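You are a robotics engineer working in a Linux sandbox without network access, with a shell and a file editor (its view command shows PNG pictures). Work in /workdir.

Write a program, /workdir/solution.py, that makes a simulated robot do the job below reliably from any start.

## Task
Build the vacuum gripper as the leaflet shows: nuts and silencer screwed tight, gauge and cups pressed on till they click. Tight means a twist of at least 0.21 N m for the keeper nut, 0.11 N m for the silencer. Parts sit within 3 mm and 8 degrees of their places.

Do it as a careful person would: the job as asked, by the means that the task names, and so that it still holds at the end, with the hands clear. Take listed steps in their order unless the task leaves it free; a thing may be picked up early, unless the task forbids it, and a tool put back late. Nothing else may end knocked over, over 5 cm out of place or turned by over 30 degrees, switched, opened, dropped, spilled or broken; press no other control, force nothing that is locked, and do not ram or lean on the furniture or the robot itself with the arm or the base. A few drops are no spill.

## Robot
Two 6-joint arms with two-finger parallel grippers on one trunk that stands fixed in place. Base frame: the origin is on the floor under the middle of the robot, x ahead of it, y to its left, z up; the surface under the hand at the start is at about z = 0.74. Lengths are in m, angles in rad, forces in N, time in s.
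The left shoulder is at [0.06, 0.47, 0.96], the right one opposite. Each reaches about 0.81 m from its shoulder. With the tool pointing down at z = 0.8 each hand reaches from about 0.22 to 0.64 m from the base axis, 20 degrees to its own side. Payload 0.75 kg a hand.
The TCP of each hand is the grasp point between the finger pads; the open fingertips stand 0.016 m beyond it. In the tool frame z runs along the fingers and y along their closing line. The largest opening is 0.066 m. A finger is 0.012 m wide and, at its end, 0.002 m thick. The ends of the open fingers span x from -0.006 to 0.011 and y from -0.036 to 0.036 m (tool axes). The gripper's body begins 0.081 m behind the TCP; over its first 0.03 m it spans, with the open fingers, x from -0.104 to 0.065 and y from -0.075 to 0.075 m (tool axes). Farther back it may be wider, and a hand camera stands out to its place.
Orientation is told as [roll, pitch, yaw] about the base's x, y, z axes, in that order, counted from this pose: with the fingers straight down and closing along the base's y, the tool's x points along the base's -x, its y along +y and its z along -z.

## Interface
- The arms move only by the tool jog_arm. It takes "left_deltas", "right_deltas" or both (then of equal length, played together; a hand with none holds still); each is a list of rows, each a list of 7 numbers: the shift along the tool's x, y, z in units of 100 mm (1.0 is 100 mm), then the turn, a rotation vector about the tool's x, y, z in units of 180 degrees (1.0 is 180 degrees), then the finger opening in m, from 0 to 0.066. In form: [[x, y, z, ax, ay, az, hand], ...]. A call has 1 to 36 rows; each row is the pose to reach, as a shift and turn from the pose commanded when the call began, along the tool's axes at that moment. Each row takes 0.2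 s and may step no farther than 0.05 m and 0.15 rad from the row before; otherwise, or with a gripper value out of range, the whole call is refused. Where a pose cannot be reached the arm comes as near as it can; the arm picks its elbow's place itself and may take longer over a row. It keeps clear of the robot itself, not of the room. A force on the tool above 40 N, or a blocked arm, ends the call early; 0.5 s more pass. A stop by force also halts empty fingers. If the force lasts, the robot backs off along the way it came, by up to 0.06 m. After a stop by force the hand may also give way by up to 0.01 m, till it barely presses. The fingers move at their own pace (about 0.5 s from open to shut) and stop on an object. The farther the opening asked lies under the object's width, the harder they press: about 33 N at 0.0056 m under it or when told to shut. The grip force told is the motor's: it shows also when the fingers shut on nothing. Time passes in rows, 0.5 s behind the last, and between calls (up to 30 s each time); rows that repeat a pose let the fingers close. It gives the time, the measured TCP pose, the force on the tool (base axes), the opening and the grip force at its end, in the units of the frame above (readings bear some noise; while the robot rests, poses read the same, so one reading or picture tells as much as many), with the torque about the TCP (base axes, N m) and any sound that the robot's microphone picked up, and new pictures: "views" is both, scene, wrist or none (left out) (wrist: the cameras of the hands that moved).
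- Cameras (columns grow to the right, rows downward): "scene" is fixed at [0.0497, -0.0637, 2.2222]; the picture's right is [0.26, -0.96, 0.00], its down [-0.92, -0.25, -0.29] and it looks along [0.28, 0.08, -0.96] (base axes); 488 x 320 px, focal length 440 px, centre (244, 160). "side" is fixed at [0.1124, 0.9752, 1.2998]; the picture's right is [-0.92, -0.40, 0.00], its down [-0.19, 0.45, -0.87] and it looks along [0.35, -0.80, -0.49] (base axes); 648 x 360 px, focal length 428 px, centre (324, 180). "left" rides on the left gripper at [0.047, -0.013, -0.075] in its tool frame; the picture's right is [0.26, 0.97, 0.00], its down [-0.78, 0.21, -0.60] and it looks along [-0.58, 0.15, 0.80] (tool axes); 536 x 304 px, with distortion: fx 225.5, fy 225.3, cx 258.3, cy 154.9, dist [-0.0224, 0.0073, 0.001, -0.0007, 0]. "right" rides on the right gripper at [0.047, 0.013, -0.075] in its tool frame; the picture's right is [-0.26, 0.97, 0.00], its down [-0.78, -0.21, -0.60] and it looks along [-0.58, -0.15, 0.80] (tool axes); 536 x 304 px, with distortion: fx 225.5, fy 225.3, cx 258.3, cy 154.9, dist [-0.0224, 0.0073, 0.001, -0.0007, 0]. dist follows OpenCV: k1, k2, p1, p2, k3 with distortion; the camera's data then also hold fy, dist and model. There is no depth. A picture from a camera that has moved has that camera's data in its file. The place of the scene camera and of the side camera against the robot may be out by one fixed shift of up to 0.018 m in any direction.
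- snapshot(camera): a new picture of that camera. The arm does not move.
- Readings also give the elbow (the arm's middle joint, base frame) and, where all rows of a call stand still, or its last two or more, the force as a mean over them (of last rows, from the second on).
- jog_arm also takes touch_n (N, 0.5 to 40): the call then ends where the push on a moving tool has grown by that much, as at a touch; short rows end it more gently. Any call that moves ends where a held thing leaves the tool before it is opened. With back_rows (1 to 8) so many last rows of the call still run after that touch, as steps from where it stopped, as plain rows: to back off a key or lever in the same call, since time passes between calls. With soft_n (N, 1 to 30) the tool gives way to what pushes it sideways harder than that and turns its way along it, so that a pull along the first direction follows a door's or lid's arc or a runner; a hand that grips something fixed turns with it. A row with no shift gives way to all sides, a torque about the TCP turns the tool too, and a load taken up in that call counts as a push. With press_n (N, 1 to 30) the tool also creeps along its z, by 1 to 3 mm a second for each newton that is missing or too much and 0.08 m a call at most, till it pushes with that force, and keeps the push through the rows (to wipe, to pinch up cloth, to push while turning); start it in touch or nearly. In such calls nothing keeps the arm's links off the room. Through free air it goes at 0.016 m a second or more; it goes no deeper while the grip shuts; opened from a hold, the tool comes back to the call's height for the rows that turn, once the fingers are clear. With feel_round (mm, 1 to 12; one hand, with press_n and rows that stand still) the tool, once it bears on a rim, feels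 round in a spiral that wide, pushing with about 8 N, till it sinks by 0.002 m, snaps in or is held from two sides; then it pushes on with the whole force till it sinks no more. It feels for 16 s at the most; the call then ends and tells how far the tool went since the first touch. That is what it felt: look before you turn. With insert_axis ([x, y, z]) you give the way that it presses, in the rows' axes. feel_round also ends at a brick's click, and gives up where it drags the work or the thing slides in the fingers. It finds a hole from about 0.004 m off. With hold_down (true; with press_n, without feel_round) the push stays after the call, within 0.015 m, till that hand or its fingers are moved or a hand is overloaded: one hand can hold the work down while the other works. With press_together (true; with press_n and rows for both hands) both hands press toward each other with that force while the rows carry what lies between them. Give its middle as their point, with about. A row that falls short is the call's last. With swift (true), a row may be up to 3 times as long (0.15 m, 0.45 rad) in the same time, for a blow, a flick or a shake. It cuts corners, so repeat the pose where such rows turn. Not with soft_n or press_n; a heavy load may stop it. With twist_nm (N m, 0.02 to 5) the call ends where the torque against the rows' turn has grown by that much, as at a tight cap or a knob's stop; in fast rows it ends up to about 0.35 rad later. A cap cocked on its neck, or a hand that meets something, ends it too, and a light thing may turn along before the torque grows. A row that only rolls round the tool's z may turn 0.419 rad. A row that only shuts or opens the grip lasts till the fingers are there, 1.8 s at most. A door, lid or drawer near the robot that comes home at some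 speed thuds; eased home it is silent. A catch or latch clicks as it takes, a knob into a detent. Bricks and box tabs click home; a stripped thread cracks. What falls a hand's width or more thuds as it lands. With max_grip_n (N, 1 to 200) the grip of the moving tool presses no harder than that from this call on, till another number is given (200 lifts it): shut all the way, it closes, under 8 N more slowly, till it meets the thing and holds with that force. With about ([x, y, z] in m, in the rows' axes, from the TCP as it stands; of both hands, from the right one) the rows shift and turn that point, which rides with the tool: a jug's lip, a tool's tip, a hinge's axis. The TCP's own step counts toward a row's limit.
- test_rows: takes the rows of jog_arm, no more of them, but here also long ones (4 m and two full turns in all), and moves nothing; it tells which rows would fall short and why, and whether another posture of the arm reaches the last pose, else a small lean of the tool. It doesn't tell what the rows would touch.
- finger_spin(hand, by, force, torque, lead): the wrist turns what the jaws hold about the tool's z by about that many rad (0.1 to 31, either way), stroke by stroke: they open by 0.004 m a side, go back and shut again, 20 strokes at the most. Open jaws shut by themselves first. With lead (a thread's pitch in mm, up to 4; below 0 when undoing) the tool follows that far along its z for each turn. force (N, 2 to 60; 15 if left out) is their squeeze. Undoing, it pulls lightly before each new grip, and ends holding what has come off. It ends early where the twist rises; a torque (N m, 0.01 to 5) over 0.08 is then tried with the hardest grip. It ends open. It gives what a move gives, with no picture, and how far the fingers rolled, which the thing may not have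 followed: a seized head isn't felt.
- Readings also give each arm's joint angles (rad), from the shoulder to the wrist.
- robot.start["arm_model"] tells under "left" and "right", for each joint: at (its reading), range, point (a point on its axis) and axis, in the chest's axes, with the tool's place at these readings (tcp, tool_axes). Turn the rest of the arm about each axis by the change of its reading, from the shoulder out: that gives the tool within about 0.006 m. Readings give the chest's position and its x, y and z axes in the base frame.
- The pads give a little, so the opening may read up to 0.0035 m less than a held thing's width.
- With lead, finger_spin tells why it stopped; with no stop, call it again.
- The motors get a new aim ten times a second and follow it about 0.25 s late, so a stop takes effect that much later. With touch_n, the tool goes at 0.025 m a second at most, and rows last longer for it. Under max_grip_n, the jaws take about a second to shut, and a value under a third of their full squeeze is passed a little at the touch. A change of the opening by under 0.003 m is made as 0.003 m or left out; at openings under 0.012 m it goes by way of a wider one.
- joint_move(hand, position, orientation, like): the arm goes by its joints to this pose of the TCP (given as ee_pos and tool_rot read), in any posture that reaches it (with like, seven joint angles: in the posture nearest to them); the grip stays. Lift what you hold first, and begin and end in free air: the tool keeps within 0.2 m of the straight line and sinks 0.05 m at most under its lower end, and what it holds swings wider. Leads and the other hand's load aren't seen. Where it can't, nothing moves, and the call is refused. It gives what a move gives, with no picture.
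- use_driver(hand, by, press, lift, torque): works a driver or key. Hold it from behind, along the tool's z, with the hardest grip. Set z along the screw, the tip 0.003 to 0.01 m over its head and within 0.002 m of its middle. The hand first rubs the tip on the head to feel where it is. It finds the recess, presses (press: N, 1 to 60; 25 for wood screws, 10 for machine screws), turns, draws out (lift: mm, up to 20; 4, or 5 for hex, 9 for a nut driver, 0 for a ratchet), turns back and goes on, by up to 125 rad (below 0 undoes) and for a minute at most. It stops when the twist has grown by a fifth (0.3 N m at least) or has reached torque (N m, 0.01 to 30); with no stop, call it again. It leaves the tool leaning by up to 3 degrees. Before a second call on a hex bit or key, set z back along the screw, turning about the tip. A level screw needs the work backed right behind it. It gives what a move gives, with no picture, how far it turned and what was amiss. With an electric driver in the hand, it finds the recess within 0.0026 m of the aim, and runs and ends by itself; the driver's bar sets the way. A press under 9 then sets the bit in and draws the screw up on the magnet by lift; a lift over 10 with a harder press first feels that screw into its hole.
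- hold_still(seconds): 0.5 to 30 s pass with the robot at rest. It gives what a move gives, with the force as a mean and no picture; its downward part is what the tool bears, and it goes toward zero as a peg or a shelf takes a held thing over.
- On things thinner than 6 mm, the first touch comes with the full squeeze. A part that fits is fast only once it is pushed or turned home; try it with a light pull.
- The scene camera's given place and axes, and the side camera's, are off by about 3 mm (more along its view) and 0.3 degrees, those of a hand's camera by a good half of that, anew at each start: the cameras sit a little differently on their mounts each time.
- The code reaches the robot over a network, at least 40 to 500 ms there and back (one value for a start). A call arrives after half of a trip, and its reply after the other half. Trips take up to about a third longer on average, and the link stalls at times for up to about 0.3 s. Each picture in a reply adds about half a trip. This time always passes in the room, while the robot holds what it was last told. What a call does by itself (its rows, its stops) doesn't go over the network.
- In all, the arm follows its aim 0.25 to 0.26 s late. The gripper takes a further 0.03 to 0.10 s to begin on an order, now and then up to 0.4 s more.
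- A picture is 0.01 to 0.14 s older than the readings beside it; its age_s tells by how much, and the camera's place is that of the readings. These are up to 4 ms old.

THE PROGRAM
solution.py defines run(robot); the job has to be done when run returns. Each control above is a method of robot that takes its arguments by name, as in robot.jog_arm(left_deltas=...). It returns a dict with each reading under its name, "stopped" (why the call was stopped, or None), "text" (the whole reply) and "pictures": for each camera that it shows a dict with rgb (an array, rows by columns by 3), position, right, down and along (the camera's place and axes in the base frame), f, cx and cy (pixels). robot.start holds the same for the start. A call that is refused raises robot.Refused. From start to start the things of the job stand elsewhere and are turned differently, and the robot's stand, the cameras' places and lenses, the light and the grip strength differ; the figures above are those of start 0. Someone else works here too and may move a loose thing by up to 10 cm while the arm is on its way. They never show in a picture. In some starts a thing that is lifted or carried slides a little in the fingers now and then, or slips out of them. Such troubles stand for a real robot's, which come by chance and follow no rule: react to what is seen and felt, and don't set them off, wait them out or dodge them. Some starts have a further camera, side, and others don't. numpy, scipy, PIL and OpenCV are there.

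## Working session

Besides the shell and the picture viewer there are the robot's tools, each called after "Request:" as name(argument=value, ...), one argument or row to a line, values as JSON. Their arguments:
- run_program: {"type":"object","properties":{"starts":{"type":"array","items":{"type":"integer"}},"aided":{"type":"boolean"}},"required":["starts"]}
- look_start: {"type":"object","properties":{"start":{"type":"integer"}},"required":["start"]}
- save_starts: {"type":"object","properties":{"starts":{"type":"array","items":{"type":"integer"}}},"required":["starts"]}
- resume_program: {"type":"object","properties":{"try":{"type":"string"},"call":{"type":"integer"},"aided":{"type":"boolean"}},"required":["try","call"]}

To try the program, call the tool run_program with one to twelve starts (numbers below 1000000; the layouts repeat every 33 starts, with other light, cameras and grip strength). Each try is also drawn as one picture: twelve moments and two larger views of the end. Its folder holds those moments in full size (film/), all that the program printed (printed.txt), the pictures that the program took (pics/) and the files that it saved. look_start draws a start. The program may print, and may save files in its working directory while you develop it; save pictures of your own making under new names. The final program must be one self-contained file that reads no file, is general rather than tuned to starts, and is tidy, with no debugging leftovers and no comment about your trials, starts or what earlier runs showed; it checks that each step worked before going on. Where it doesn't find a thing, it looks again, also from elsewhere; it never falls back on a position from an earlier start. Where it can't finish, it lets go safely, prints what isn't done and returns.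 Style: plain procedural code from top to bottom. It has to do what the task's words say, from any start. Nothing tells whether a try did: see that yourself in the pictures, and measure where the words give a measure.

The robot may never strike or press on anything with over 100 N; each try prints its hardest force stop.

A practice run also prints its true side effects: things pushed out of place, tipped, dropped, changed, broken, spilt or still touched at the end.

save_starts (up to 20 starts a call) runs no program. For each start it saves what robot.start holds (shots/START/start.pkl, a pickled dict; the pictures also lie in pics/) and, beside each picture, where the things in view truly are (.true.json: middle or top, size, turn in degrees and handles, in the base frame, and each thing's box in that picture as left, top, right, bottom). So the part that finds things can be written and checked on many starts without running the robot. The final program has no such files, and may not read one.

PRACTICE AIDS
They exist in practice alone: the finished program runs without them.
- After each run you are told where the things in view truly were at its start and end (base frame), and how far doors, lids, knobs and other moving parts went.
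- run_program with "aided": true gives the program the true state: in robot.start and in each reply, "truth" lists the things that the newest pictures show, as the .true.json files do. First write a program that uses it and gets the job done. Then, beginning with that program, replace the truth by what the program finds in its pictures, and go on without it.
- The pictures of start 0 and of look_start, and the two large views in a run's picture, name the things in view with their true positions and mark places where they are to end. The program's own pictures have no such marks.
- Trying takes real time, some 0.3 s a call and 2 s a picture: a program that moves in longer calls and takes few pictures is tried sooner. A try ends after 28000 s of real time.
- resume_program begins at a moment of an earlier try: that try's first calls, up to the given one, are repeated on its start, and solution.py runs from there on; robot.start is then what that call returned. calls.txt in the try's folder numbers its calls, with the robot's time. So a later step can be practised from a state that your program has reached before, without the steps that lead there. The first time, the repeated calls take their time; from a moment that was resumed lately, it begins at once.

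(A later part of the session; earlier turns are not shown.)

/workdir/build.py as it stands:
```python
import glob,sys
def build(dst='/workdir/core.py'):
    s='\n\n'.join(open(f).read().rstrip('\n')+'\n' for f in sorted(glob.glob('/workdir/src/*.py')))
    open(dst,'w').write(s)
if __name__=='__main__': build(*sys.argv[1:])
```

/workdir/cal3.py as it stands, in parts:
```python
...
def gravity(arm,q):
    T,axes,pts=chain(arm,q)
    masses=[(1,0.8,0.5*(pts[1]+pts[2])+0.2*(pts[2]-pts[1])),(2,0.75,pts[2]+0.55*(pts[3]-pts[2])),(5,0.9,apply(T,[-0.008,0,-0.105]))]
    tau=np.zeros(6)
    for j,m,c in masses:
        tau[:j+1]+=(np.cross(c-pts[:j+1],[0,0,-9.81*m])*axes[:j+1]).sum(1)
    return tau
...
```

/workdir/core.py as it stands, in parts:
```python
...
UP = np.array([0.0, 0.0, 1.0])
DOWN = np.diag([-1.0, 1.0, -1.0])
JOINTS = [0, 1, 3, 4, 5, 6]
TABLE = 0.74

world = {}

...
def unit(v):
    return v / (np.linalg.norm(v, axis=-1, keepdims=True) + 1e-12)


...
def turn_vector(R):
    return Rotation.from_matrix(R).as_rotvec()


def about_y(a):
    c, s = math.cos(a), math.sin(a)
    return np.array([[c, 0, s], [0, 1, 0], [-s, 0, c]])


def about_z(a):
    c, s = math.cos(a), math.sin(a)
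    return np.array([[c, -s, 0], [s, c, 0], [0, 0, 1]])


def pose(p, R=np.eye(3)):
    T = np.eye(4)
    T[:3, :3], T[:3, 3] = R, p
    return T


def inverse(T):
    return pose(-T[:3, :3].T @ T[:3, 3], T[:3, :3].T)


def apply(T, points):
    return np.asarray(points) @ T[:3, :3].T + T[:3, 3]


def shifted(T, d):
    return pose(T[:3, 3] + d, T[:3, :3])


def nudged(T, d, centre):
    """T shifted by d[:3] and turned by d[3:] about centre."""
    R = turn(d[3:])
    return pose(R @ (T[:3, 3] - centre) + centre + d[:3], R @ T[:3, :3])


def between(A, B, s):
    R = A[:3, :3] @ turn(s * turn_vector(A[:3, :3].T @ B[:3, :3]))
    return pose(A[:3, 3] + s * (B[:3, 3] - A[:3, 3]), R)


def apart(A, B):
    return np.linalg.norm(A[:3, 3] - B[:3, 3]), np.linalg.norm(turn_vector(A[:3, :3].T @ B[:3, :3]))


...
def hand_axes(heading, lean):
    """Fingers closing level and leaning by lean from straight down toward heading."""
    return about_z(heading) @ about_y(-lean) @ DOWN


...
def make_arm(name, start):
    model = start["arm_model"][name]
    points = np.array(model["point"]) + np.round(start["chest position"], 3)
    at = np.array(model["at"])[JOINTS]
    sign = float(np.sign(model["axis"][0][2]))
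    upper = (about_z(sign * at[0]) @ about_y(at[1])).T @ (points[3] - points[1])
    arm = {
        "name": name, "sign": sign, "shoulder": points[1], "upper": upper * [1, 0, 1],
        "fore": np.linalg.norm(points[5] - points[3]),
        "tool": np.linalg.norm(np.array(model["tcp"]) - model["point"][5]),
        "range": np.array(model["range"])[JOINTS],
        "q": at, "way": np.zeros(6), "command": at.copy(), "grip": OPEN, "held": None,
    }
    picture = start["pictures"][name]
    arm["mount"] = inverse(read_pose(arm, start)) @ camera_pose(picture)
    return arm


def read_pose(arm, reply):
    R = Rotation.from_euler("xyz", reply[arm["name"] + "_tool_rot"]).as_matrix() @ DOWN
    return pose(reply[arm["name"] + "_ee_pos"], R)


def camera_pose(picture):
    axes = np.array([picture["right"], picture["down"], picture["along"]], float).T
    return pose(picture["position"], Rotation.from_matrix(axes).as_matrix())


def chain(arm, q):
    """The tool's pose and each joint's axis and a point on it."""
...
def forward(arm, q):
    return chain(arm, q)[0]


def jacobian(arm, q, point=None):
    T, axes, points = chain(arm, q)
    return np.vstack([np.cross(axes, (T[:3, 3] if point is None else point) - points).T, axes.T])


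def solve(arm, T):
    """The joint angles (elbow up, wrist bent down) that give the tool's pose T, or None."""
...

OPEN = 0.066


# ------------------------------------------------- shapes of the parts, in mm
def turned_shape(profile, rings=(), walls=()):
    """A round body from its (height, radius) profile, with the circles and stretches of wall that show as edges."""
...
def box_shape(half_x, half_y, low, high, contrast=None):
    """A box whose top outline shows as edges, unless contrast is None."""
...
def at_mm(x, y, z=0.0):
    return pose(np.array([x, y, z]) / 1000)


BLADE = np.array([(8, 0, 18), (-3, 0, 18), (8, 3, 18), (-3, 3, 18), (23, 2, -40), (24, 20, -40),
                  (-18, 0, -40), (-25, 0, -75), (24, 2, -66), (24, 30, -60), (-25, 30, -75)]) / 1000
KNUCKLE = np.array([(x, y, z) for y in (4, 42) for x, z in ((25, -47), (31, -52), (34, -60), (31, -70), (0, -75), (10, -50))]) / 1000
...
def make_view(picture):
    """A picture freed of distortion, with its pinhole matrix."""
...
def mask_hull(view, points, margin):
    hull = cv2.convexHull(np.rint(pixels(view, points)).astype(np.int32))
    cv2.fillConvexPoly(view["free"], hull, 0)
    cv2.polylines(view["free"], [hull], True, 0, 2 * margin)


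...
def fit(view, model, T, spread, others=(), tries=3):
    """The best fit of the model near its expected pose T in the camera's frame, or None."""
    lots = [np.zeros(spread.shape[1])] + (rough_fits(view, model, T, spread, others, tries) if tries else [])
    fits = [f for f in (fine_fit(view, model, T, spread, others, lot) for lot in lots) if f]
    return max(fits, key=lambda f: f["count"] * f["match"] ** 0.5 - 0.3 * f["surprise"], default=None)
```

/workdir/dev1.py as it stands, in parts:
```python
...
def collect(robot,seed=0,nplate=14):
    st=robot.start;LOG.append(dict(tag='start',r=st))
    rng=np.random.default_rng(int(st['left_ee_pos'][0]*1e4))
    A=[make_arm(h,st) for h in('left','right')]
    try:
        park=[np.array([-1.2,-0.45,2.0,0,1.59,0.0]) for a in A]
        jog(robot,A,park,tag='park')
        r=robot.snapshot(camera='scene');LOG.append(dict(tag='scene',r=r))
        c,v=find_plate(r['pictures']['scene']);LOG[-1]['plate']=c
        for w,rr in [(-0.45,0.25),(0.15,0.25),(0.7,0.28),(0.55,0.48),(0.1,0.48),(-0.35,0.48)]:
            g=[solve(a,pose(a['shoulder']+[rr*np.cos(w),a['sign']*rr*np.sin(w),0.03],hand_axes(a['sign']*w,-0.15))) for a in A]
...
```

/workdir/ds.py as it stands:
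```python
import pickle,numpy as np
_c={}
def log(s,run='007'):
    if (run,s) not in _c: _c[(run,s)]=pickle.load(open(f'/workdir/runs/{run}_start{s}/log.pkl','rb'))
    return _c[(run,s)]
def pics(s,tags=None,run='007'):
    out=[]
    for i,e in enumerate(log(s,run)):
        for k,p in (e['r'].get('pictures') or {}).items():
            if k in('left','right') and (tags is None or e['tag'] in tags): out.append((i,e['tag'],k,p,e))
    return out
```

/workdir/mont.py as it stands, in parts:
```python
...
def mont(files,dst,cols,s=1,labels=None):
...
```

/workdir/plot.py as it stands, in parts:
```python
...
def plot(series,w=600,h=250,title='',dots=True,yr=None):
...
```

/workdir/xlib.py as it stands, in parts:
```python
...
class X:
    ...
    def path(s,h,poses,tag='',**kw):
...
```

```bash
cd /workdir; cat > cal4.py <<'E'
from core import *
import ds,pickle,plot,mont
np.set_printoptions(precision=2,suppress=True,linewidth=170)
def basis(arm,q):
    """torque per unit mass-moment: upper arm(2), forearm, hand z, hand x"""
    T,axes,pts=chain(arm,q);g=np.array([0,0,-1.0])
    R1=about_z(arm['sign']*q[0])@about_y(q[1])
    out=[]
    for j,v in ((1,R1[:,2]),(1,R1[:,0]),(2,unit(pts[3]-pts[2])),(5,T[:3,2]),(5,T[:3,0])):
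        t=np.zeros(6);t[:j+1]=axes[:j+1]@np.cross(v,g);out.append(t)
    return np.array(out).T
rows={}
for s in (0,4,12):
    L=ds.log(s);A={h:make_arm(h,L[0]['r']) for h in('left','right')}
    for i,e in enumerate(L):
        if 'cmd' not in e or e['tag']=='via': continue
        for k in e['cmd']:
            if s==12 and ((k=='left' and i>=54) or i>=111): continue
            r=e['r'];q=np.array(r[k+'_joint angles'])[JOINTS]
            tau=jacobian(A[k],q).T@np.r_[r.get(k+'_mean force',r[k+'_force']),r[k+'_ft_torque']]
            rows.setdefault((s,k),[]).append(dict(lag=q-e['cmd'][k],tau=tau,B=basis(A[k],q),mv=e['cmd'][k]-e['q0'][k]))
ims=[]
for j in range(6):
    ser=[]
    for key,R in rows.items():
        lag=np.array([r['lag'][j] for r in R]);tau=np.array([r['tau'][j] for r in R]);B=np.array([r['B'][j] for r in R]);mv=np.array([r['mv'][j] for r in R])
        use=np.abs(B).max(0)>1e-6
        X=np.c_[tau,B[:,use]];c=np.linalg.lstsq(X,lag,rcond=None)[0]
        print(j,key,'kp %.0f'%(1/c[0]),'g mrad',c[1:]*1000,'rms %.2f'%(1000*np.std(lag-X@c)))
        sag=X[:,1:]@c[1:]
        ok=abs(mv)>0.06
        ser.append(((sag*1000 if j else mv)[ok],((lag-sag)*np.sign(-mv)*1000)[ok]+0))
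        ser[-1]=(ser[-1][0]*np.sign(mv[ok]) if j else ser[-1][0],ser[-1][1])
    ims.append(plot.plot(ser,600,300,'joint %d: friction lag vs sag*direction'%j,dots='only'))
mont.mont(ims,'v/a.png',3,1,['']*6)
E
python cal4.py
```

```text
0 (0, 'left') kp 473 g mrad [] rms 6.57
0 (0, 'right') kp -710 g mrad [] rms 7.17
0 (4, 'left') kp -255 g mrad [] rms 8.24
0 (4, 'right') kp 595 g mrad [] rms 5.91
0 (12, 'left') kp 452 g mrad [] rms 7.07
0 (12, 'right') kp -97 g mrad [] rms 5.93
1 (0, 'left') kp 274 g mrad [-30.28 -46.43  46.84  21.62  -3.56] rms 9.67
1 (0, 'right') kp 255 g mrad [ -9.38 -36.19  35.97  15.73  -4.39] rms 18.85
1 (4, 'left') kp -461 g mrad [-39.27 -62.14  71.34  12.55   9.88] rms 13.54
1 (4, 'right') kp -313 g mrad [ -1.42 -70.97  50.42 -10.73 -20.25] rms 14.54
1 (12, 'left') kp 107 g mrad [-26.86 -48.45  70.85  21.31  16.28] rms 10.77
1 (12, 'right') kp 3414 g mrad [-29.09 -45.5   54.24   6.41   4.27] rms 6.04
2 (0, 'left') kp 530 g mrad [ -4.15 -15.25  -7.87] rms 5.34
2 (0, 'right') kp 402 g mrad [-20.02 -18.65 -25.05] rms 5.99
2 (4, 'left') kp 608 g mrad [-14.23 -17.28 -21.61] rms 13.41
2 (4, 'right') kp 1477 g mrad [ -6.05 -20.71   3.48] rms 9.31
2 (12, 'left') kp 738 g mrad [  0.92 -16.89   0.09] rms 7.93
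2 (12, 'right') kp 410 g mrad [-32.86 -10.99 -32.97] rms 8.21
3 (0, 'left') kp -255 g mrad [2.78 3.27] rms 8.70
3 (0, 'right') kp 53 g mrad [-11.    -4.28] rms 10.65
3 (4, 'left') kp 28 g mrad [12.72  1.84] rms 7.99
3 (4, 'right') kp 19 g mrad [-74.54 -35.66] rms 9.08
3 (12, 'left') kp -58 g mrad [-5.61 -0.62] rms 9.73
3 (12, 'right') kp 48 g mrad [17.36  0.29] rms 9.32
4 (0, 'left') kp -1323 g mrad [14.9   0.69] rms 4.26
4 (0, 'right') kp -11784 g mrad [19.62  0.1 ] rms 6.53
4 (4, 'left') kp -30369 g mrad [21.51  1.74] rms 8.85
4 (4, 'right') kp 3203 g mrad [23.38 -7.41] rms 5.25
4 (12, 'left') kp 1570 g mrad [21.38 -1.73] rms 4.98
4 (12, 'right') kp -499 g mrad [22.33 -4.03] rms 7.06
5 (0, 'left') kp -88 g mrad [726.02] rms 6.54
5 (0, 'right') kp -23 g mrad [402.44] rms 7.37
5 (4, 'left') kp -28 g mrad [683.95] rms 8.05
5 (4, 'right') kp -248 g mrad [301.5] rms 8.67
5 (12, 'left') kp 80 g mrad [561.98] rms 6.79
5 (12, 'right') kp 17 g mrad [410.47] rms 8.24
```

```bash
cd /workdir; cat > cal4.py <<'E'
from core import *
import ds,pickle,plot,mont
from scipy.optimize import least_squares
np.set_printoptions(precision=2,suppress=True,linewidth=170)
def basis(arm,q):
    T,axes,pts=chain(arm,q);g=np.array([0,0,-1.0])
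    R1=about_z(arm['sign']*q[0])@about_y(q[1])
    out=[]
    for j,v in ((1,R1[:,2]),(1,R1[:,0]),(2,unit(pts[3]-pts[2])),(5,T[:3,2]),(5,T[:3,0])):
        t=np.zeros(6);t[:j+1]=axes[:j+1]@np.cross(v,g);out.append(t)
    return np.array(out).T
rows=[];keys=[];T0={}
for s in (0,4,12):
    L=ds.log(s);A={h:make_arm(h,L[0]['r']) for h in('left','right')}
    for k in A: keys.append((s,k));T0[s,k]=forward(A[k],A[k]['q'])
    for i,e in enumerate(L):
        if 'cmd' not in e or e['tag']=='via': continue
        for k in e['cmd']:
            if s==12 and ((k=='left' and i>=54) or i>=111): continue
            r=e['r'];q=np.array(r[k+'_joint angles'])[JOINTS]
            tau=jacobian(A[k],q).T@np.r_[r.get(k+'_mean force',r[k+'_force']),r[k+'_ft_torque']]
            rows.append(dict(key=keys.index((s,k)),a=A[k],q=q,Tc=forward(A[k],e['cmd'][k]),tau=tau,B=basis(A[k],q),mv=e['cmd'][k]-e['q0'][k]))
tau=np.array([r['tau'] for r in rows]);B=np.array([r['B'] for r in rows]);mv=np.array([r['mv'] for r in rows]);key=np.array([r['key'] for r in rows])
def lags(x):
    E=[nudged(np.eye(4),x[6*i:6*i+6]*0.01,T0[k][:3,3]) for i,k in enumerate(keys)]
    return np.array([r['q']-solve(r['a'],E[r['key']]@r['Tc']) for r in rows])
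def parts(x):
    c=x[36:42]*0.01;g=B@x[42:47]
    return c,g
def res(x):
    c,g=parts(x)
    return np.r_[((lags(x)-c*(tau+g))/0.002).ravel(),x[:36]*0.1]
x0=np.r_[np.zeros(36),100/np.array([43,265,227,10.4,37,10.4]),[6,0.5,3.5,0.8,0]]
r=least_squares(res,x0,loss='soft_l1',max_nfev=15);x=r.x
c,g=parts(x);print('kp',1/c,'moments',x[42:47]);print('rms mrad',np.std(lags(x)-c*(tau+g),0)*1000)
for i,k in enumerate(keys):
    Tn=nudged(T0[k],x[6*i:6*i+6]*0.01,T0[k][:3,3]);print(k,x[6*i:6*i+6]*10,Tn[:3,3]*1000,turn_vector(Tn[:3,:3]@DOWN)*1000)
lag=lags(x);ims=[]
for j in range(6):
    ser=[]
    for i in range(6):
        ok=(abs(mv[:,j])>0.06)&(key==i)
        ser.append(((g[:,j]*np.sign(mv[:,j]) if j not in(0,5) else mv[:,j])[ok],(-(lag-c*g)[:,j]*np.sign(mv[:,j])*1000)[ok]))
    ims.append(plot.plot(ser,600,300,'joint %d: friction lag vs load*direction'%j,dots='only'))
mont.mont(ims,'v/a.png',3,1,['']*6)
E
python cal4.py
```

```text
Traceback (most recent call last):
  File "/workdir/cal4.py", line 34, in <module>
    r=least_squares(res,x0,loss='soft_l1',max_nfev=15);x=r.x
  File "/workdir/cal4.py", line 32, in res
    return np.r_[((lags(x)-c*(tau+g))/0.002).ravel(),x[:36]*0.1]
                   ~~~~^^^
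  File "/workdir/cal4.py", line 26, in lags
    return np.array([r['q']-solve(r['a'],E[r['key']]@r['Tc']) for r in rows])
                     ~~~~~~^~~~~~~~~~~~~~~~~~~~~~~~~~~~~~~~~~
TypeError: unsupported operand type(s) for -: 'float' and 'NoneType'
```

```bash
cd /workdir; python - <<'E'
s=open('cal4.py').read()
s=s.replace("return np.array([r['q']-solve(r['a'],E[r['key']]@r['Tc']) for r in rows])","Q=[solve(r['a'],E[r['key']]@r['Tc']) for r in rows]\n    return np.array([r['q']-(q if q is not None else r['q']+0.2) for r,q in zip(rows,Q)])")
s=s.replace("r=least_squares(res,x0,loss='soft_l1',max_nfev=15)","r=least_squares(res,x0,loss='soft_l1',max_nfev=40,x_scale=0.1)")
open('cal4.py','w').write(s)
E
time python cal4.py
```

```text
kp [ 647.39 1028.2   385.42  639.11 -681.03  -73.42] moments [ 5.07  6.36  1.57 -2.36 -2.29]
rms mrad [ 3.2  14.26  8.33  3.92  6.37  5.18]
(0, 'left') [ -0.31  -0.02  10.2  -16.38 -14.87  -0.42] [ 330.21  126.1  1031.57] [-6.25 -6.02 -1.63]
(0, 'right') [  0.7    0.45   9.76  14.3  -15.84   0.09] [ 386.8  -159.27  987.62] [ 7.11 -6.78  1.52]
(4, 'left') [ -0.67   0.14  14.01 -22.43 -14.32  -1.08] [ 350.96   39.58 1013.17] [-11.12  -4.57  -3.23]
(4, 'right') [  0.36   0.29   8.92   5.77 -18.04   1.07] [ 423.35 -331.67 1059.96] [ 3.6  -8.41  3.17]
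(12, 'left') [ -0.05   0.35  11.36 -18.91 -14.21   1.56] [ 282.18   67.34 1056.15] [-9.34 -9.13 -0.49]
(12, 'right') [ -1.04   1.07   9.15  16.94 -13.8    1.3 ] [ 309.25 -170.17 1069.48] [ 8.7  -6.24  4.46]
real	0m5.708s
user	0m9.174s
sys	0m0.096s
```

```bash
cd /workdir; python - <<'E'
s=open('cal4.py').read()
s=s[:s.index('def parts')]+'''
way=np.tanh(mv/0.02);good=abs(mv)>0.05
def fitj(lag,j):
    use=np.abs(B[:,j]).max(0)>1e-6;use[4]=j>=3
    if j==0: use[:]=False
    G=B[:,j][:,use];X=np.c_[G,way[:,j]]
    if j in(1,2,4): X=np.c_[X,G*way[:,j,None]]
    c=np.linalg.lstsq(X[good[:,j]],lag[good[:,j],j],rcond=None)[0]
    return c,(lag[:,j]-X@c),G@c[:use.sum()],use
def res(x):
    lag=lags(x)
    return np.r_[np.concatenate([fitj(lag,j)[1][good[:,j]] for j in range(6)])/0.002,x*0.1]
r=least_squares(res,np.zeros(36),loss='soft_l1',max_nfev=20,x_scale=0.1);x=r.x
for i,k in enumerate(keys):
    Tn=nudged(T0[k],x[6*i:6*i+6]*0.01,T0[k][:3,3]);print(k,x[6*i:6*i+6]*10,Tn[:3,3]*1000,turn_vector(Tn[:3,:3]@DOWN)*1000)
lag=lags(x);ims=[];im2=[]
for j in range(6):
    c,e,sag,use=fitj(lag,j);print(j,use*1,c*1000,'rms',1000*np.std(e[good[:,j]]))
    ims.append(plot.plot([((sag*1000 if j not in(0,5) else mv[:,j])[good[:,j]&(key==i)],lag[good[:,j]&(key==i),j]*1000) for i in range(6)],600,300,'joint %d: lag vs sag'%j,dots='only'))
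    im2.append(plot.plot([((lag[:,j]-sag)[key==i]*1000,tau[key==i,j]) for i in range(6)],600,300,'joint %d: tau vs lag-sag'%j,dots='only'))
mont.mont(ims+im2,'v/a.png',3,1,['']*12)
'''
open('cal4.py','w').write(s)
E
time python cal4.py
```

```text
(0, 'left') [ -0.67  -0.25   8.25 -16.08 -14.48  -0.55] [ 329.85  125.87 1029.63] [-5.94 -5.62 -1.76]
(0, 'right') [  0.78   0.3    9.26  13.94 -17.06  -0.34] [ 386.87 -159.42  987.12] [ 6.76 -8.    1.07]
(4, 'left') [ -0.55  -0.21  12.94 -23.23 -14.35  -0.71] [ 351.08   39.23 1012.1 ] [-11.91  -4.6   -2.85]
(4, 'right') [  0.1    0.42   7.4    5.68 -16.95   0.04] [ 423.09 -331.54 1058.44] [ 3.52 -7.32  2.14]
(12, 'left') [ -0.1    0.79   9.63 -18.72 -14.46   1.78] [ 282.13   67.78 1054.42] [-9.15 -9.38 -0.27]
(12, 'right') [  0.07   0.25   7.92  16.38 -17.18   0.11] [ 310.36 -170.99 1068.24] [ 8.14 -9.62  3.26]
0 [0 0 0 0 0] [-2.66] rms 2.910151234434885
1 [1 1 1 1 0] [ 20.02   8.27   9.9   -0.91   3.04 -11.86  -9.57 -10.36   0.44] rms 3.9808919846549076
2 [0 0 1 1 0] [ 6.79 -4.18 -8.64  2.25 -0.97] rms 7.7584593114851295
3 [0 0 0 1 1] [ 7.11 -1.98 -1.67] rms 3.4933112948294536
4 [0 0 0 1 1] [ 6.61 -0.12 -3.84 -2.5   0.18] rms 5.269618719059752
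5 [0 0 0 0 1] [26.47 -3.12] rms 4.958642206437828
real	0m3.122s
user	0m3.108s
sys	0m0.176s
```

View /workdir/v/a.png

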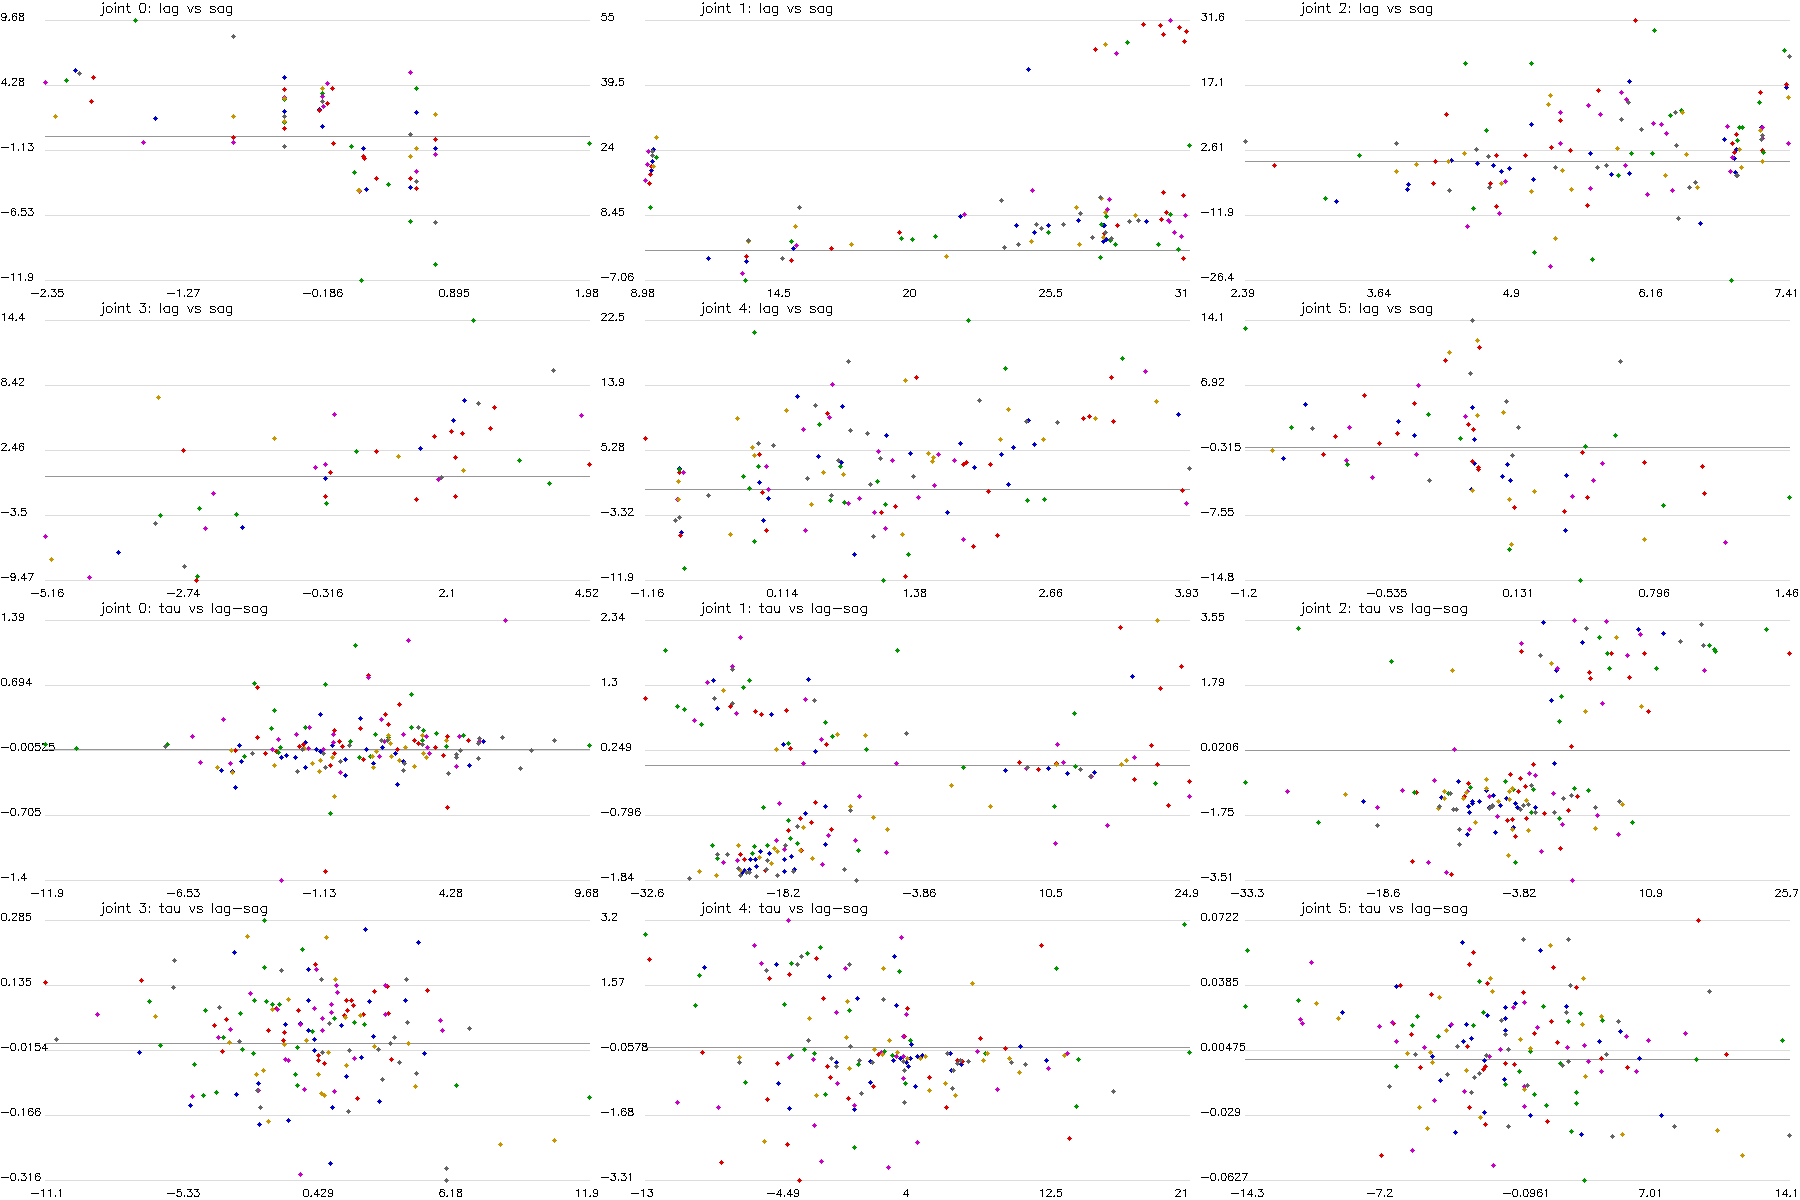

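```bash
cd /workdir; python - <<'E'
s=open('src/a_base.py').read()
s=s.replace('\n\nOPEN = 0.066','').replace('TABLE = 0.74\n','TABLE = 0.74\nOPEN = 0.066\n')
s=s.replace('''"q": at, "way": np.zeros(6), "command": at.copy(), "grip": OPEN, "held": None,
    }''','''"q": at, "way": np.zeros(6), "grip": OPEN, "opening": OPEN, "held": None,
        "offsets": np.zeros(6), "slot": slice(4, 16) if name == "left" else slice(16, 28),
    }
    arm["command"] = at - lag(arm, at, arm["way"])''')
s=s.replace('''    arm["mount"] = inverse(read_pose(arm, start)) @ camera_pose(picture)''','''    arm["mount"] = arm["given mount"] = inverse(read_pose(arm, start)) @ camera_pose(picture)''')
s=s.rstrip('\n')+'''


def hand_pose(arm):
    """Where the tool truly is: the joints' readings with their offsets."""
    return forward(arm, arm["q"] + arm["offsets"])


def friction(q):
    return np.array([0.0026, 0.005 + 0.58 * sag(q)[1], 0.0075, 0.0025, 0.0045, 0.0035])


def sag(q):
    tip = math.sin(q[1] + q[2]) * math.cos(q[4]) + math.cos(q[1] + q[2]) * math.sin(q[4]) * math.cos(q[3])
    return np.array([0, 0.02 * math.sin(q[1]) + 0.008 * math.cos(q[1]) + 0.01 * math.sin(q[1] + q[2]) + 0.002 * tip,
                     0.008 * math.sin(q[1] + q[2]), -0.007 * math.sin(q[1] + q[2]) * math.sin(q[4]) * math.sin(q[3]),
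                     0.007 * (math.cos(q[1] + q[2]) * math.sin(q[4]) + math.sin(q[1] + q[2]) * math.cos(q[4]) * math.cos(q[3])), 0])


def lag(arm, q, way):
    """How far each joint rests from its command after last moving the way given."""
    return sag(q) - 0.9 * way * friction(q)
'''
s=s.replace('def lag(arm, q, way)','def lag(q, way)').replace('lag(arm, at, arm["way"])','lag(at, arm["way"])')
open('src/a_base.py','w').write(s)
E
cat > src/d_motion.py <<'E'
# ------------------------------------------------------------------- moving

def note_reply(reply):
    for arm in world["arms"]:
        arm["q"] = np.array(reply[arm["name"] + "_joint angles"])[JOINTS]
        arm["opening"] = reply[arm["name"] + "_opening"]
    world["reply"] = reply
    return reply


def send(arm, commands, **options):
    """Commands the joints through these angles, one row each or more where a step is too long."""
    poses, last = [], arm["command"]
    for command in commands:
        shift, angle = apart(forward(arm, last), forward(arm, command))
        n = int(max(shift / 0.042, angle / 0.13)) + 1
        poses += [last + (command - last) * (k + 1) / n for k in range(n)]
        last = command
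    for first in range(0, len(poses), 36):
        origin = inverse(forward(arm, arm["command"]))
        steps = [origin @ forward(arm, q) for q in poses[first:first + 36]]
        rows = [[*map(float, 10 * D[:3, 3]), *map(float, turn_vector(D[:3, :3]) / math.pi), arm["grip"]] for D in steps]
        reply = note_reply(world["robot"].jog_arm(**{arm["name"] + "_deltas": rows}, **options))
        arm["command"] = poses[first:first + 36][-1]
        if reply["stopped"]:
            anchor(arm)
            break
    return reply


def anchor(arm):
    """Sets the command held for the arm by its readings; the hand must be free."""
    arm["command"] = arm["q"] - lag(arm["q"], arm["way"])


def follow(arm, path, free=True, rest=0, **options):
    """Takes the true joint angles along the path, leading each joint by its friction."""
    commands, mark = [], arm["q"] if free else arm["command"] + lag(arm["q"], arm["way"])
    for q in np.array(path) - arm["offsets"]:
        moving = abs(q - mark) > 0.0012
        arm["way"] = np.where(moving, np.sign(q - mark), arm["way"])
        mark = np.where(moving, q, mark)
        commands.append(mark - lag(q, arm["way"]))
    reply = send(arm, commands + commands[-1:] * rest, **options)
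    if free:
        anchor(arm)
    return reply


def paced(arm, corners, speed):
    """Rows along a line of joint angles at speed (m/s), easing in and out."""
    fine = np.vstack([np.linspace(a, b, 12)[1:] for a, b in zip(corners, corners[1:])])
    fine = np.vstack([corners[0], fine])
    poses = [forward(arm, q) for q in fine]
    steps = [max(d / (0.2 * speed), a / min(0.12, 0.8 * speed)) for d, a in map(apart, poses, poses[1:])]
    along = np.concatenate([[0], np.cumsum(steps) + 1e-9 * np.arange(1, len(fine))])
    n = math.ceil(along[-1] + 1)
    pace = np.minimum(np.minimum(np.arange(n) + 1, n - np.arange(n) - 0.4) / 2, 1)
    marks = np.cumsum(pace) / pace.sum() * along[-1]
    return np.column_stack([np.interp(marks, along, column) for column in fine.T])


def move(arm, corners, speed=0.18, **options):
    return follow(arm, paced(arm, [arm["q"] + arm["offsets"], *corners], speed), **options)


def steer(arm, q, T, tip):
    """Joint angles near q that bring the point tip of the tool to its place under T.

    The elbow sticks the most, so it is spared at the price of a little tilt."""
    goal, first = apply(T, tip), q
    weights = np.array([1000.0] * 3 + [35.0] * 3)
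    holds = np.diag([1.0, 1.0, 300.0, 1.0, 1.0, 1.0])
    for _ in range(3):
        now = forward(arm, q)
        miss = np.concatenate([goal - apply(now, tip), turn_vector(T[:3, :3] @ now[:3, :3].T)])
        A = np.vstack([weights[:, None] * jacobian(arm, q, apply(now, tip)), holds])
        q = q + np.linalg.lstsq(A, np.concatenate([weights * miss, holds @ (first - q)]), rcond=None)[0]
    return q


def glide(arm, T, tip=np.zeros(3), speed=0.04, **options):
    """A short straight move of the tool to T, exact for its point tip."""
    q, start = arm["q"] + arm["offsets"], hand_pose(arm)
    n = int(apart(start, T)[0] / (0.2 * speed)) + 1
    return follow(arm, [steer(arm, q, between(start, T, (k + 1) / n), tip) for k in range(n)], **options)


def set_grip(arm, opening, rows=3, **options):
    arm["grip"] = float(np.clip(opening, 0, OPEN))
    return send(arm, [arm["command"]] * rows, **options)
E
cat > src/e_calibrate.py <<'E'
# ------------------------------- the hands' cameras, and the arms' true places

ARM_DOUBT = np.array([0.02, 0.01, 0.015, 0.055, 0.022, 0.02] + [0.0017] * 3 + [0.0035] * 3)
DOUBT = np.concatenate([[0.012, 0.012, 0.001, 0.005], ARM_DOUBT, ARM_DOUBT])


def spread_about(centre, pivot, shift, angle):
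    """Six ways in which a body at centre may be off: by shifts, and by turns about pivot."""
    spread = np.diag([shift] * 3 + [angle] * 3).astype(float)
    spread[:3, 3:] = np.cross(np.eye(3) * angle, centre - pivot).T
    return spread


def square_root(covariance):
    values, vectors = np.linalg.eigh(covariance)
    return vectors * np.sqrt(np.maximum(values, 1e-14))


def look(arm):
    """A picture of the hand's camera with the fingers masked, and the camera's true pose."""
    view = make_view(world["robot"].snapshot(camera=arm["name"])["pictures"][arm["name"]])
    for side in (-1, 1):
        for points in (BLADE, KNUCKLE):
            mask_hull(view, apply(inverse(arm["mount"]), (points + [0, arm["opening"] / 2, 0]) * [1, side, 1]), 4)
    view.update(T=hand_pose(arm) @ arm["mount"], q=arm["q"].copy(), arm=arm)
    return view


def expectation(arm, q, body):
    """A body's pose in the hand's camera, and how it moves with the arm's twelve errors."""
    tool, axes, points = chain(arm, q + arm["offsets"])
    camera = tool @ arm["mount"]
    back, centre = camera[:3, :3].T, body[:3, 3]
    shifts = np.vstack([np.cross(axes, centre - points), tool[:3, :3].T, np.cross(tool[:3, :3].T, centre - camera[:3, 3])])
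    turns = np.vstack([axes, np.zeros((3, 3)), tool[:3, :3].T])
    J = np.zeros((6, len(DOUBT)))
    J[:, arm["slot"]] = -np.vstack([back @ shifts.T, back @ turns.T])
    return inverse(camera) @ body, J, back


def plate_expectation(arm, q):
    T, J, back = expectation(arm, q, world["plate"])
    J[:3, :3], J[3:, 3] = back, back[:, 2]
    return T, J, spread_about(T[:3, 3], np.zeros(3), 0.0004, 0.0016)


def calibrate():
    """Solves for the plate's place, the joints' offsets and the cameras' mounts from all sightings of the plate."""
    for _ in range(3):
        H, g = np.diag(DOUBT ** -2.0), -world["errors"] / DOUBT ** 2
        for arm, q, found in world["sightings"]:
            T, J, noise = plate_expectation(arm, q)
            miss = np.concatenate([found["T"][:3, 3] - T[:3, 3], turn_vector(found["T"][:3, :3] @ T[:3, :3].T)])
            W = found["information"] @ np.linalg.inv(np.eye(6) + noise @ noise.T @ found["information"])
            if found.setdefault("rounds", 0) > 1:
                W = W / (1 + miss @ W @ miss / 20)
            found["rounds"] += 1
            H, g = H + J.T @ W @ J, g + J.T @ W @ miss
        world["errors"] = errors = world["errors"] + np.linalg.solve(H, g)
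        world["plate"] = pose(world["plate guess"] + errors[:3], about_z(errors[3]))
        for arm in world["arms"]:
            own = errors[arm["slot"]]
            arm["offsets"], arm["mount"] = own[:6], nudged(arm["given mount"], own[6:], arm["given mount"][:3, 3])
    world["doubt"] = np.linalg.inv(H)


def sight_plate(view, others=(), tries=2):
    """Fits the plate with what is built on it to a hand's picture, and learns from it; None where it is not seen."""
    arm = view["arm"]
    T, J, noise = plate_expectation(arm, view["q"])
    found = fit(view, world["built"], T, square_root(2 * J @ world["doubt"] @ J.T + 2 * noise @ noise.T), others, tries)
    if not found or found["match"] < 0.5 or found["count"] < 30 or found["surprise"] > 25:
        return None
    world["sightings"].append((arm, view["q"], found))
    calibrate()
    view["T"] = world["plate"] @ inverse(found["T"])
    return found
E
cat >> src/b_shapes.py <<'E'

PLATE_TOP = 0.787
PORT = turned_shape([], [(0, 7.9, 1)])
STUD = turned_shape([(0, 4), (19.5, 4), (19.5, 3), (21, 3)], [(0, 4, -1), (21, 3, 0)], [(0, 4, 19.5, 4, -1)])
RING = turned_shape([(0, 12.5), (5.5, 12.5)], [(5.5, 12.5, -1), (5.5, 9.6, 1)])
NIPPLE = turned_shape([(0, 4.9), (12.5, 4.9)], [(12.5, 4.9, -1)])
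PORTS = [(x, y) for x in (40, -40) for y in (70, -70)]
PLATE = ([(box_shape(61.8, 144.9, -30, 0, 0), np.eye(4)), (RING, at_mm(0, -118)), (NIPPLE, at_mm(0, 118))]
         + [(STUD, at_mm(x, 0)) for x in (40, -40)] + [(PORT, at_mm(x, y)) for x, y in PORTS])
E
python build.py; python - <<'E'
import sys;sys.path.insert(0,'/workdir')
from core import *
import ds,cal3,pickle
# check sag signs against gravity
st=ds.log(0)[0]['r'];np.set_printoptions(precision=3,suppress=True)
for h in('left','right'):
    a=make_arm(h,st)
    for q in([0.3,0.5,1.2,0.6,0.9,0.2],[0.3,0.5,1.6,-0.4,0.6,0.2]):
        print(cal3.gravity(a,np.array(q)),sag(q)*1000)
E
```

```text
[ 0.     8.585  4.334 -0.331  0.391  0.044] [ 0.    27.592  7.933 -3.07   2.855  0.   ]
[ 0.     8.025  3.774  0.151  0.37  -0.018] [ 0.    26.141  6.906  1.329  2.598  0.   ]
[ 0.     8.586  4.334 -0.331  0.391  0.044] [ 0.    27.592  7.933 -3.07   2.855  0.   ]
[ 0.     8.026  3.774  0.151  0.37  -0.018] [ 0.    26.141  6.906  1.329  2.598  0.   ]
```

```bash
cd /workdir; cat > dev.py <<'E'
"""development helpers: logging robot, setup"""
from core import *
import core,pickle,time
class Logged:
    def __init__(s,robot): s.r=robot;s.start=robot.start;s.Refused=robot.Refused;s.f=open('log.pkl','wb');s.n=0;s.tag='';s.put('start',{},robot.start)
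    def put(s,name,kw,r):
        st={a['name']:{k:np.copy(a[k]) for k in('command','way','offsets','mount')} for a in world.get('arms',[])}
        pickle.dump(dict(n=s.n,call=name,kw=kw,r=r,tag=s.tag,arms=st,plate=world.get('plate')),s.f);s.f.flush();s.n+=1
    def __getattr__(s,name):
        def call(**kw):
            r=getattr(s.r,name)(**kw);s.put(name,kw,r);return r
        return call
def load(run,s):
    out=[]
    with open(f'/workdir/runs/{run}_start{s}/log.pkl','rb') as f:
        while True:
            try: out.append(pickle.load(f))
            except Exception: return out
PARK=np.array([-1.2,-0.45,2.0,0,1.59,0.0])
def setup(robot,guess):
    R=Logged(robot);world.update(robot=R,arms=[make_arm(h,robot.start) for h in('left','right')],sightings=[],errors=np.zeros(28),doubt=np.diag(DOUBT**2),built=list(PLATE))
    world['plate guess']=np.array([*guess,PLATE_TOP]);world['plate']=pose(world['plate guess'])
    return R,*world['arms']
def okq(a,T,q4=0.35):
    q=solve(a,T)
    return q if q is not None and q[2]>0.6 and q[4]>q4 and abs(q[3])<1.5 and abs(q[5])<2.6 and q[2]<2.9 else None
def head(a,p): return math.atan2(*(p-a['shoulder'])[1::-1])
def aim(a,p,lean0=0.0,dh=0.0):
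    for lean in np.arange(lean0,0.9,0.05):
        T=pose(p,hand_axes(head(a,p)+dh,lean))
        if okq(a,T) is not None and okq(a,shifted(T,UP*0.05),0.3) is not None: return T
def goto(a,T,high=0.93,**kw):
    cur=hand_pose(a);c=[]
    for U in(cur,T):
        for z in(high,high-0.02,high-0.04):
            q=okq(a,shifted(U,UP*max(0,z-U[2,3])),0.15)
            if q is not None: c.append(q);break
    return move(a,c+[solve(a,T)],**kw)
def park(a):
    q=okq(a,shifted(hand_pose(a),UP*max(0,0.95-hand_pose(a)[2,3])),0.1)
    move(a,([q] if q is not None else [])+[PARK],speed=0.2)
def learn(a):
    c=world['plate'][:3,3];s=a['sign']
    for d,h,lean,dh in [((-0.02,0.03*s),0.19,0.0,0),((0.0,0.08*s),0.09,0.1,0.9*s),((0,-0.03*s),0.09,0.3,-0.3*s),((-0.01,0.09*s),0.07,-0.1,-0.7*s)]:
        p=c+[*d,h]
        for back in np.arange(0,0.2,0.02):
            pp=p+back*unit((a['shoulder']-p)*[1,1,0]);T=aim(a,pp,lean,dh)
            if T is not None and T[2,2]<-0.9: break
        goto(a,T,0.88);f=sight_plate(look(a),tries=6)
        print(a['name'],f and (round(f['match'],2),round(f['count']),round(f['surprise'],1)),(a['offsets']*1000).round(),(world['plate'][:3,3]*1000).round(1))
GUESS={330:(0.486,0.1),351:(0.48,0.0),282:(0.387,0.0)}
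def guess_of(robot): return GUESS[min(GUESS,key=lambda k:abs(k-1000*robot.start['left_ee_pos'][0]))]
E
cat > solution.py <<'E'
import sys;sys.path.insert(0,'/workdir')
from dev import *
def run(robot):
    np.set_printoptions(precision=1,suppress=True,linewidth=170)
    R,L,Rt=setup(robot,guess_of(robot))
    things=robot.start['truth']
    for a in(L,Rt): park(a)
    for a in(Rt,L): learn(a);park(a)
    a=L;c=world['plate'][:3,3]
    set_grip(a,0.0)
    # motion accuracy and pressing on the plate
    for k,(d,lean,dh) in enumerate([((0,0.07),0,0),((0,0.04),0.5,0),((0,-0.02),0.3,0.3)]):
        T=aim(a,c+[*d,0.02],lean,dh);tip=np.array([0.0025,0,0.016]);T=shifted(T,c+[*d,0]-apply(T,tip))
        R.tag='hover%d'%k
        goto(a,shifted(T,UP*0.035),0.88)
        def rep(s,G):
            H=hand_pose(a);r=world['reply'];print(s,(apply(H,tip)-apply(G,tip))*1000,np.degrees(turn_vector(H[:3,:3]@G[:3,:3].T)),a['way'],r['left_force'],r['stopped'])
        rep('goto',shifted(T,UP*0.035))
        for h in(0.025,0.015,0.01,0.006,0.004):
            glide(a,shifted(T,UP*h),tip);rep('h%g'%h,shifted(T,UP*h))
        R.tag='press%d'%k
        glide(a,shifted(T,-UP*0.004),tip,free=False);rep('touch',T)
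        q0=a['q'].copy();c0=a['command'].copy();J=jacobian(a,q0+a['offsets'],apply(hand_pose(a),tip))[:3]
        for kp in([100,265,227,70,70,30],[100,265,227,70,140,30]):
          for F in(5,10,15,20,25,15,5,0):
            r=send(a,[c0+J.T@[0,0,-F]/kp]*3)
            print(' F',F,(a['command']-c0)*1000,(a['q']-q0)*1000,r.get('left_mean force'),r['stopped'])
        glide(a,shifted(T,UP*0.03),tip,free=False);anchor(a);rep('up',shifted(T,UP*0.03))
    set_grip(a,OPEN);park(a)
E
```

```text
(no output)
```

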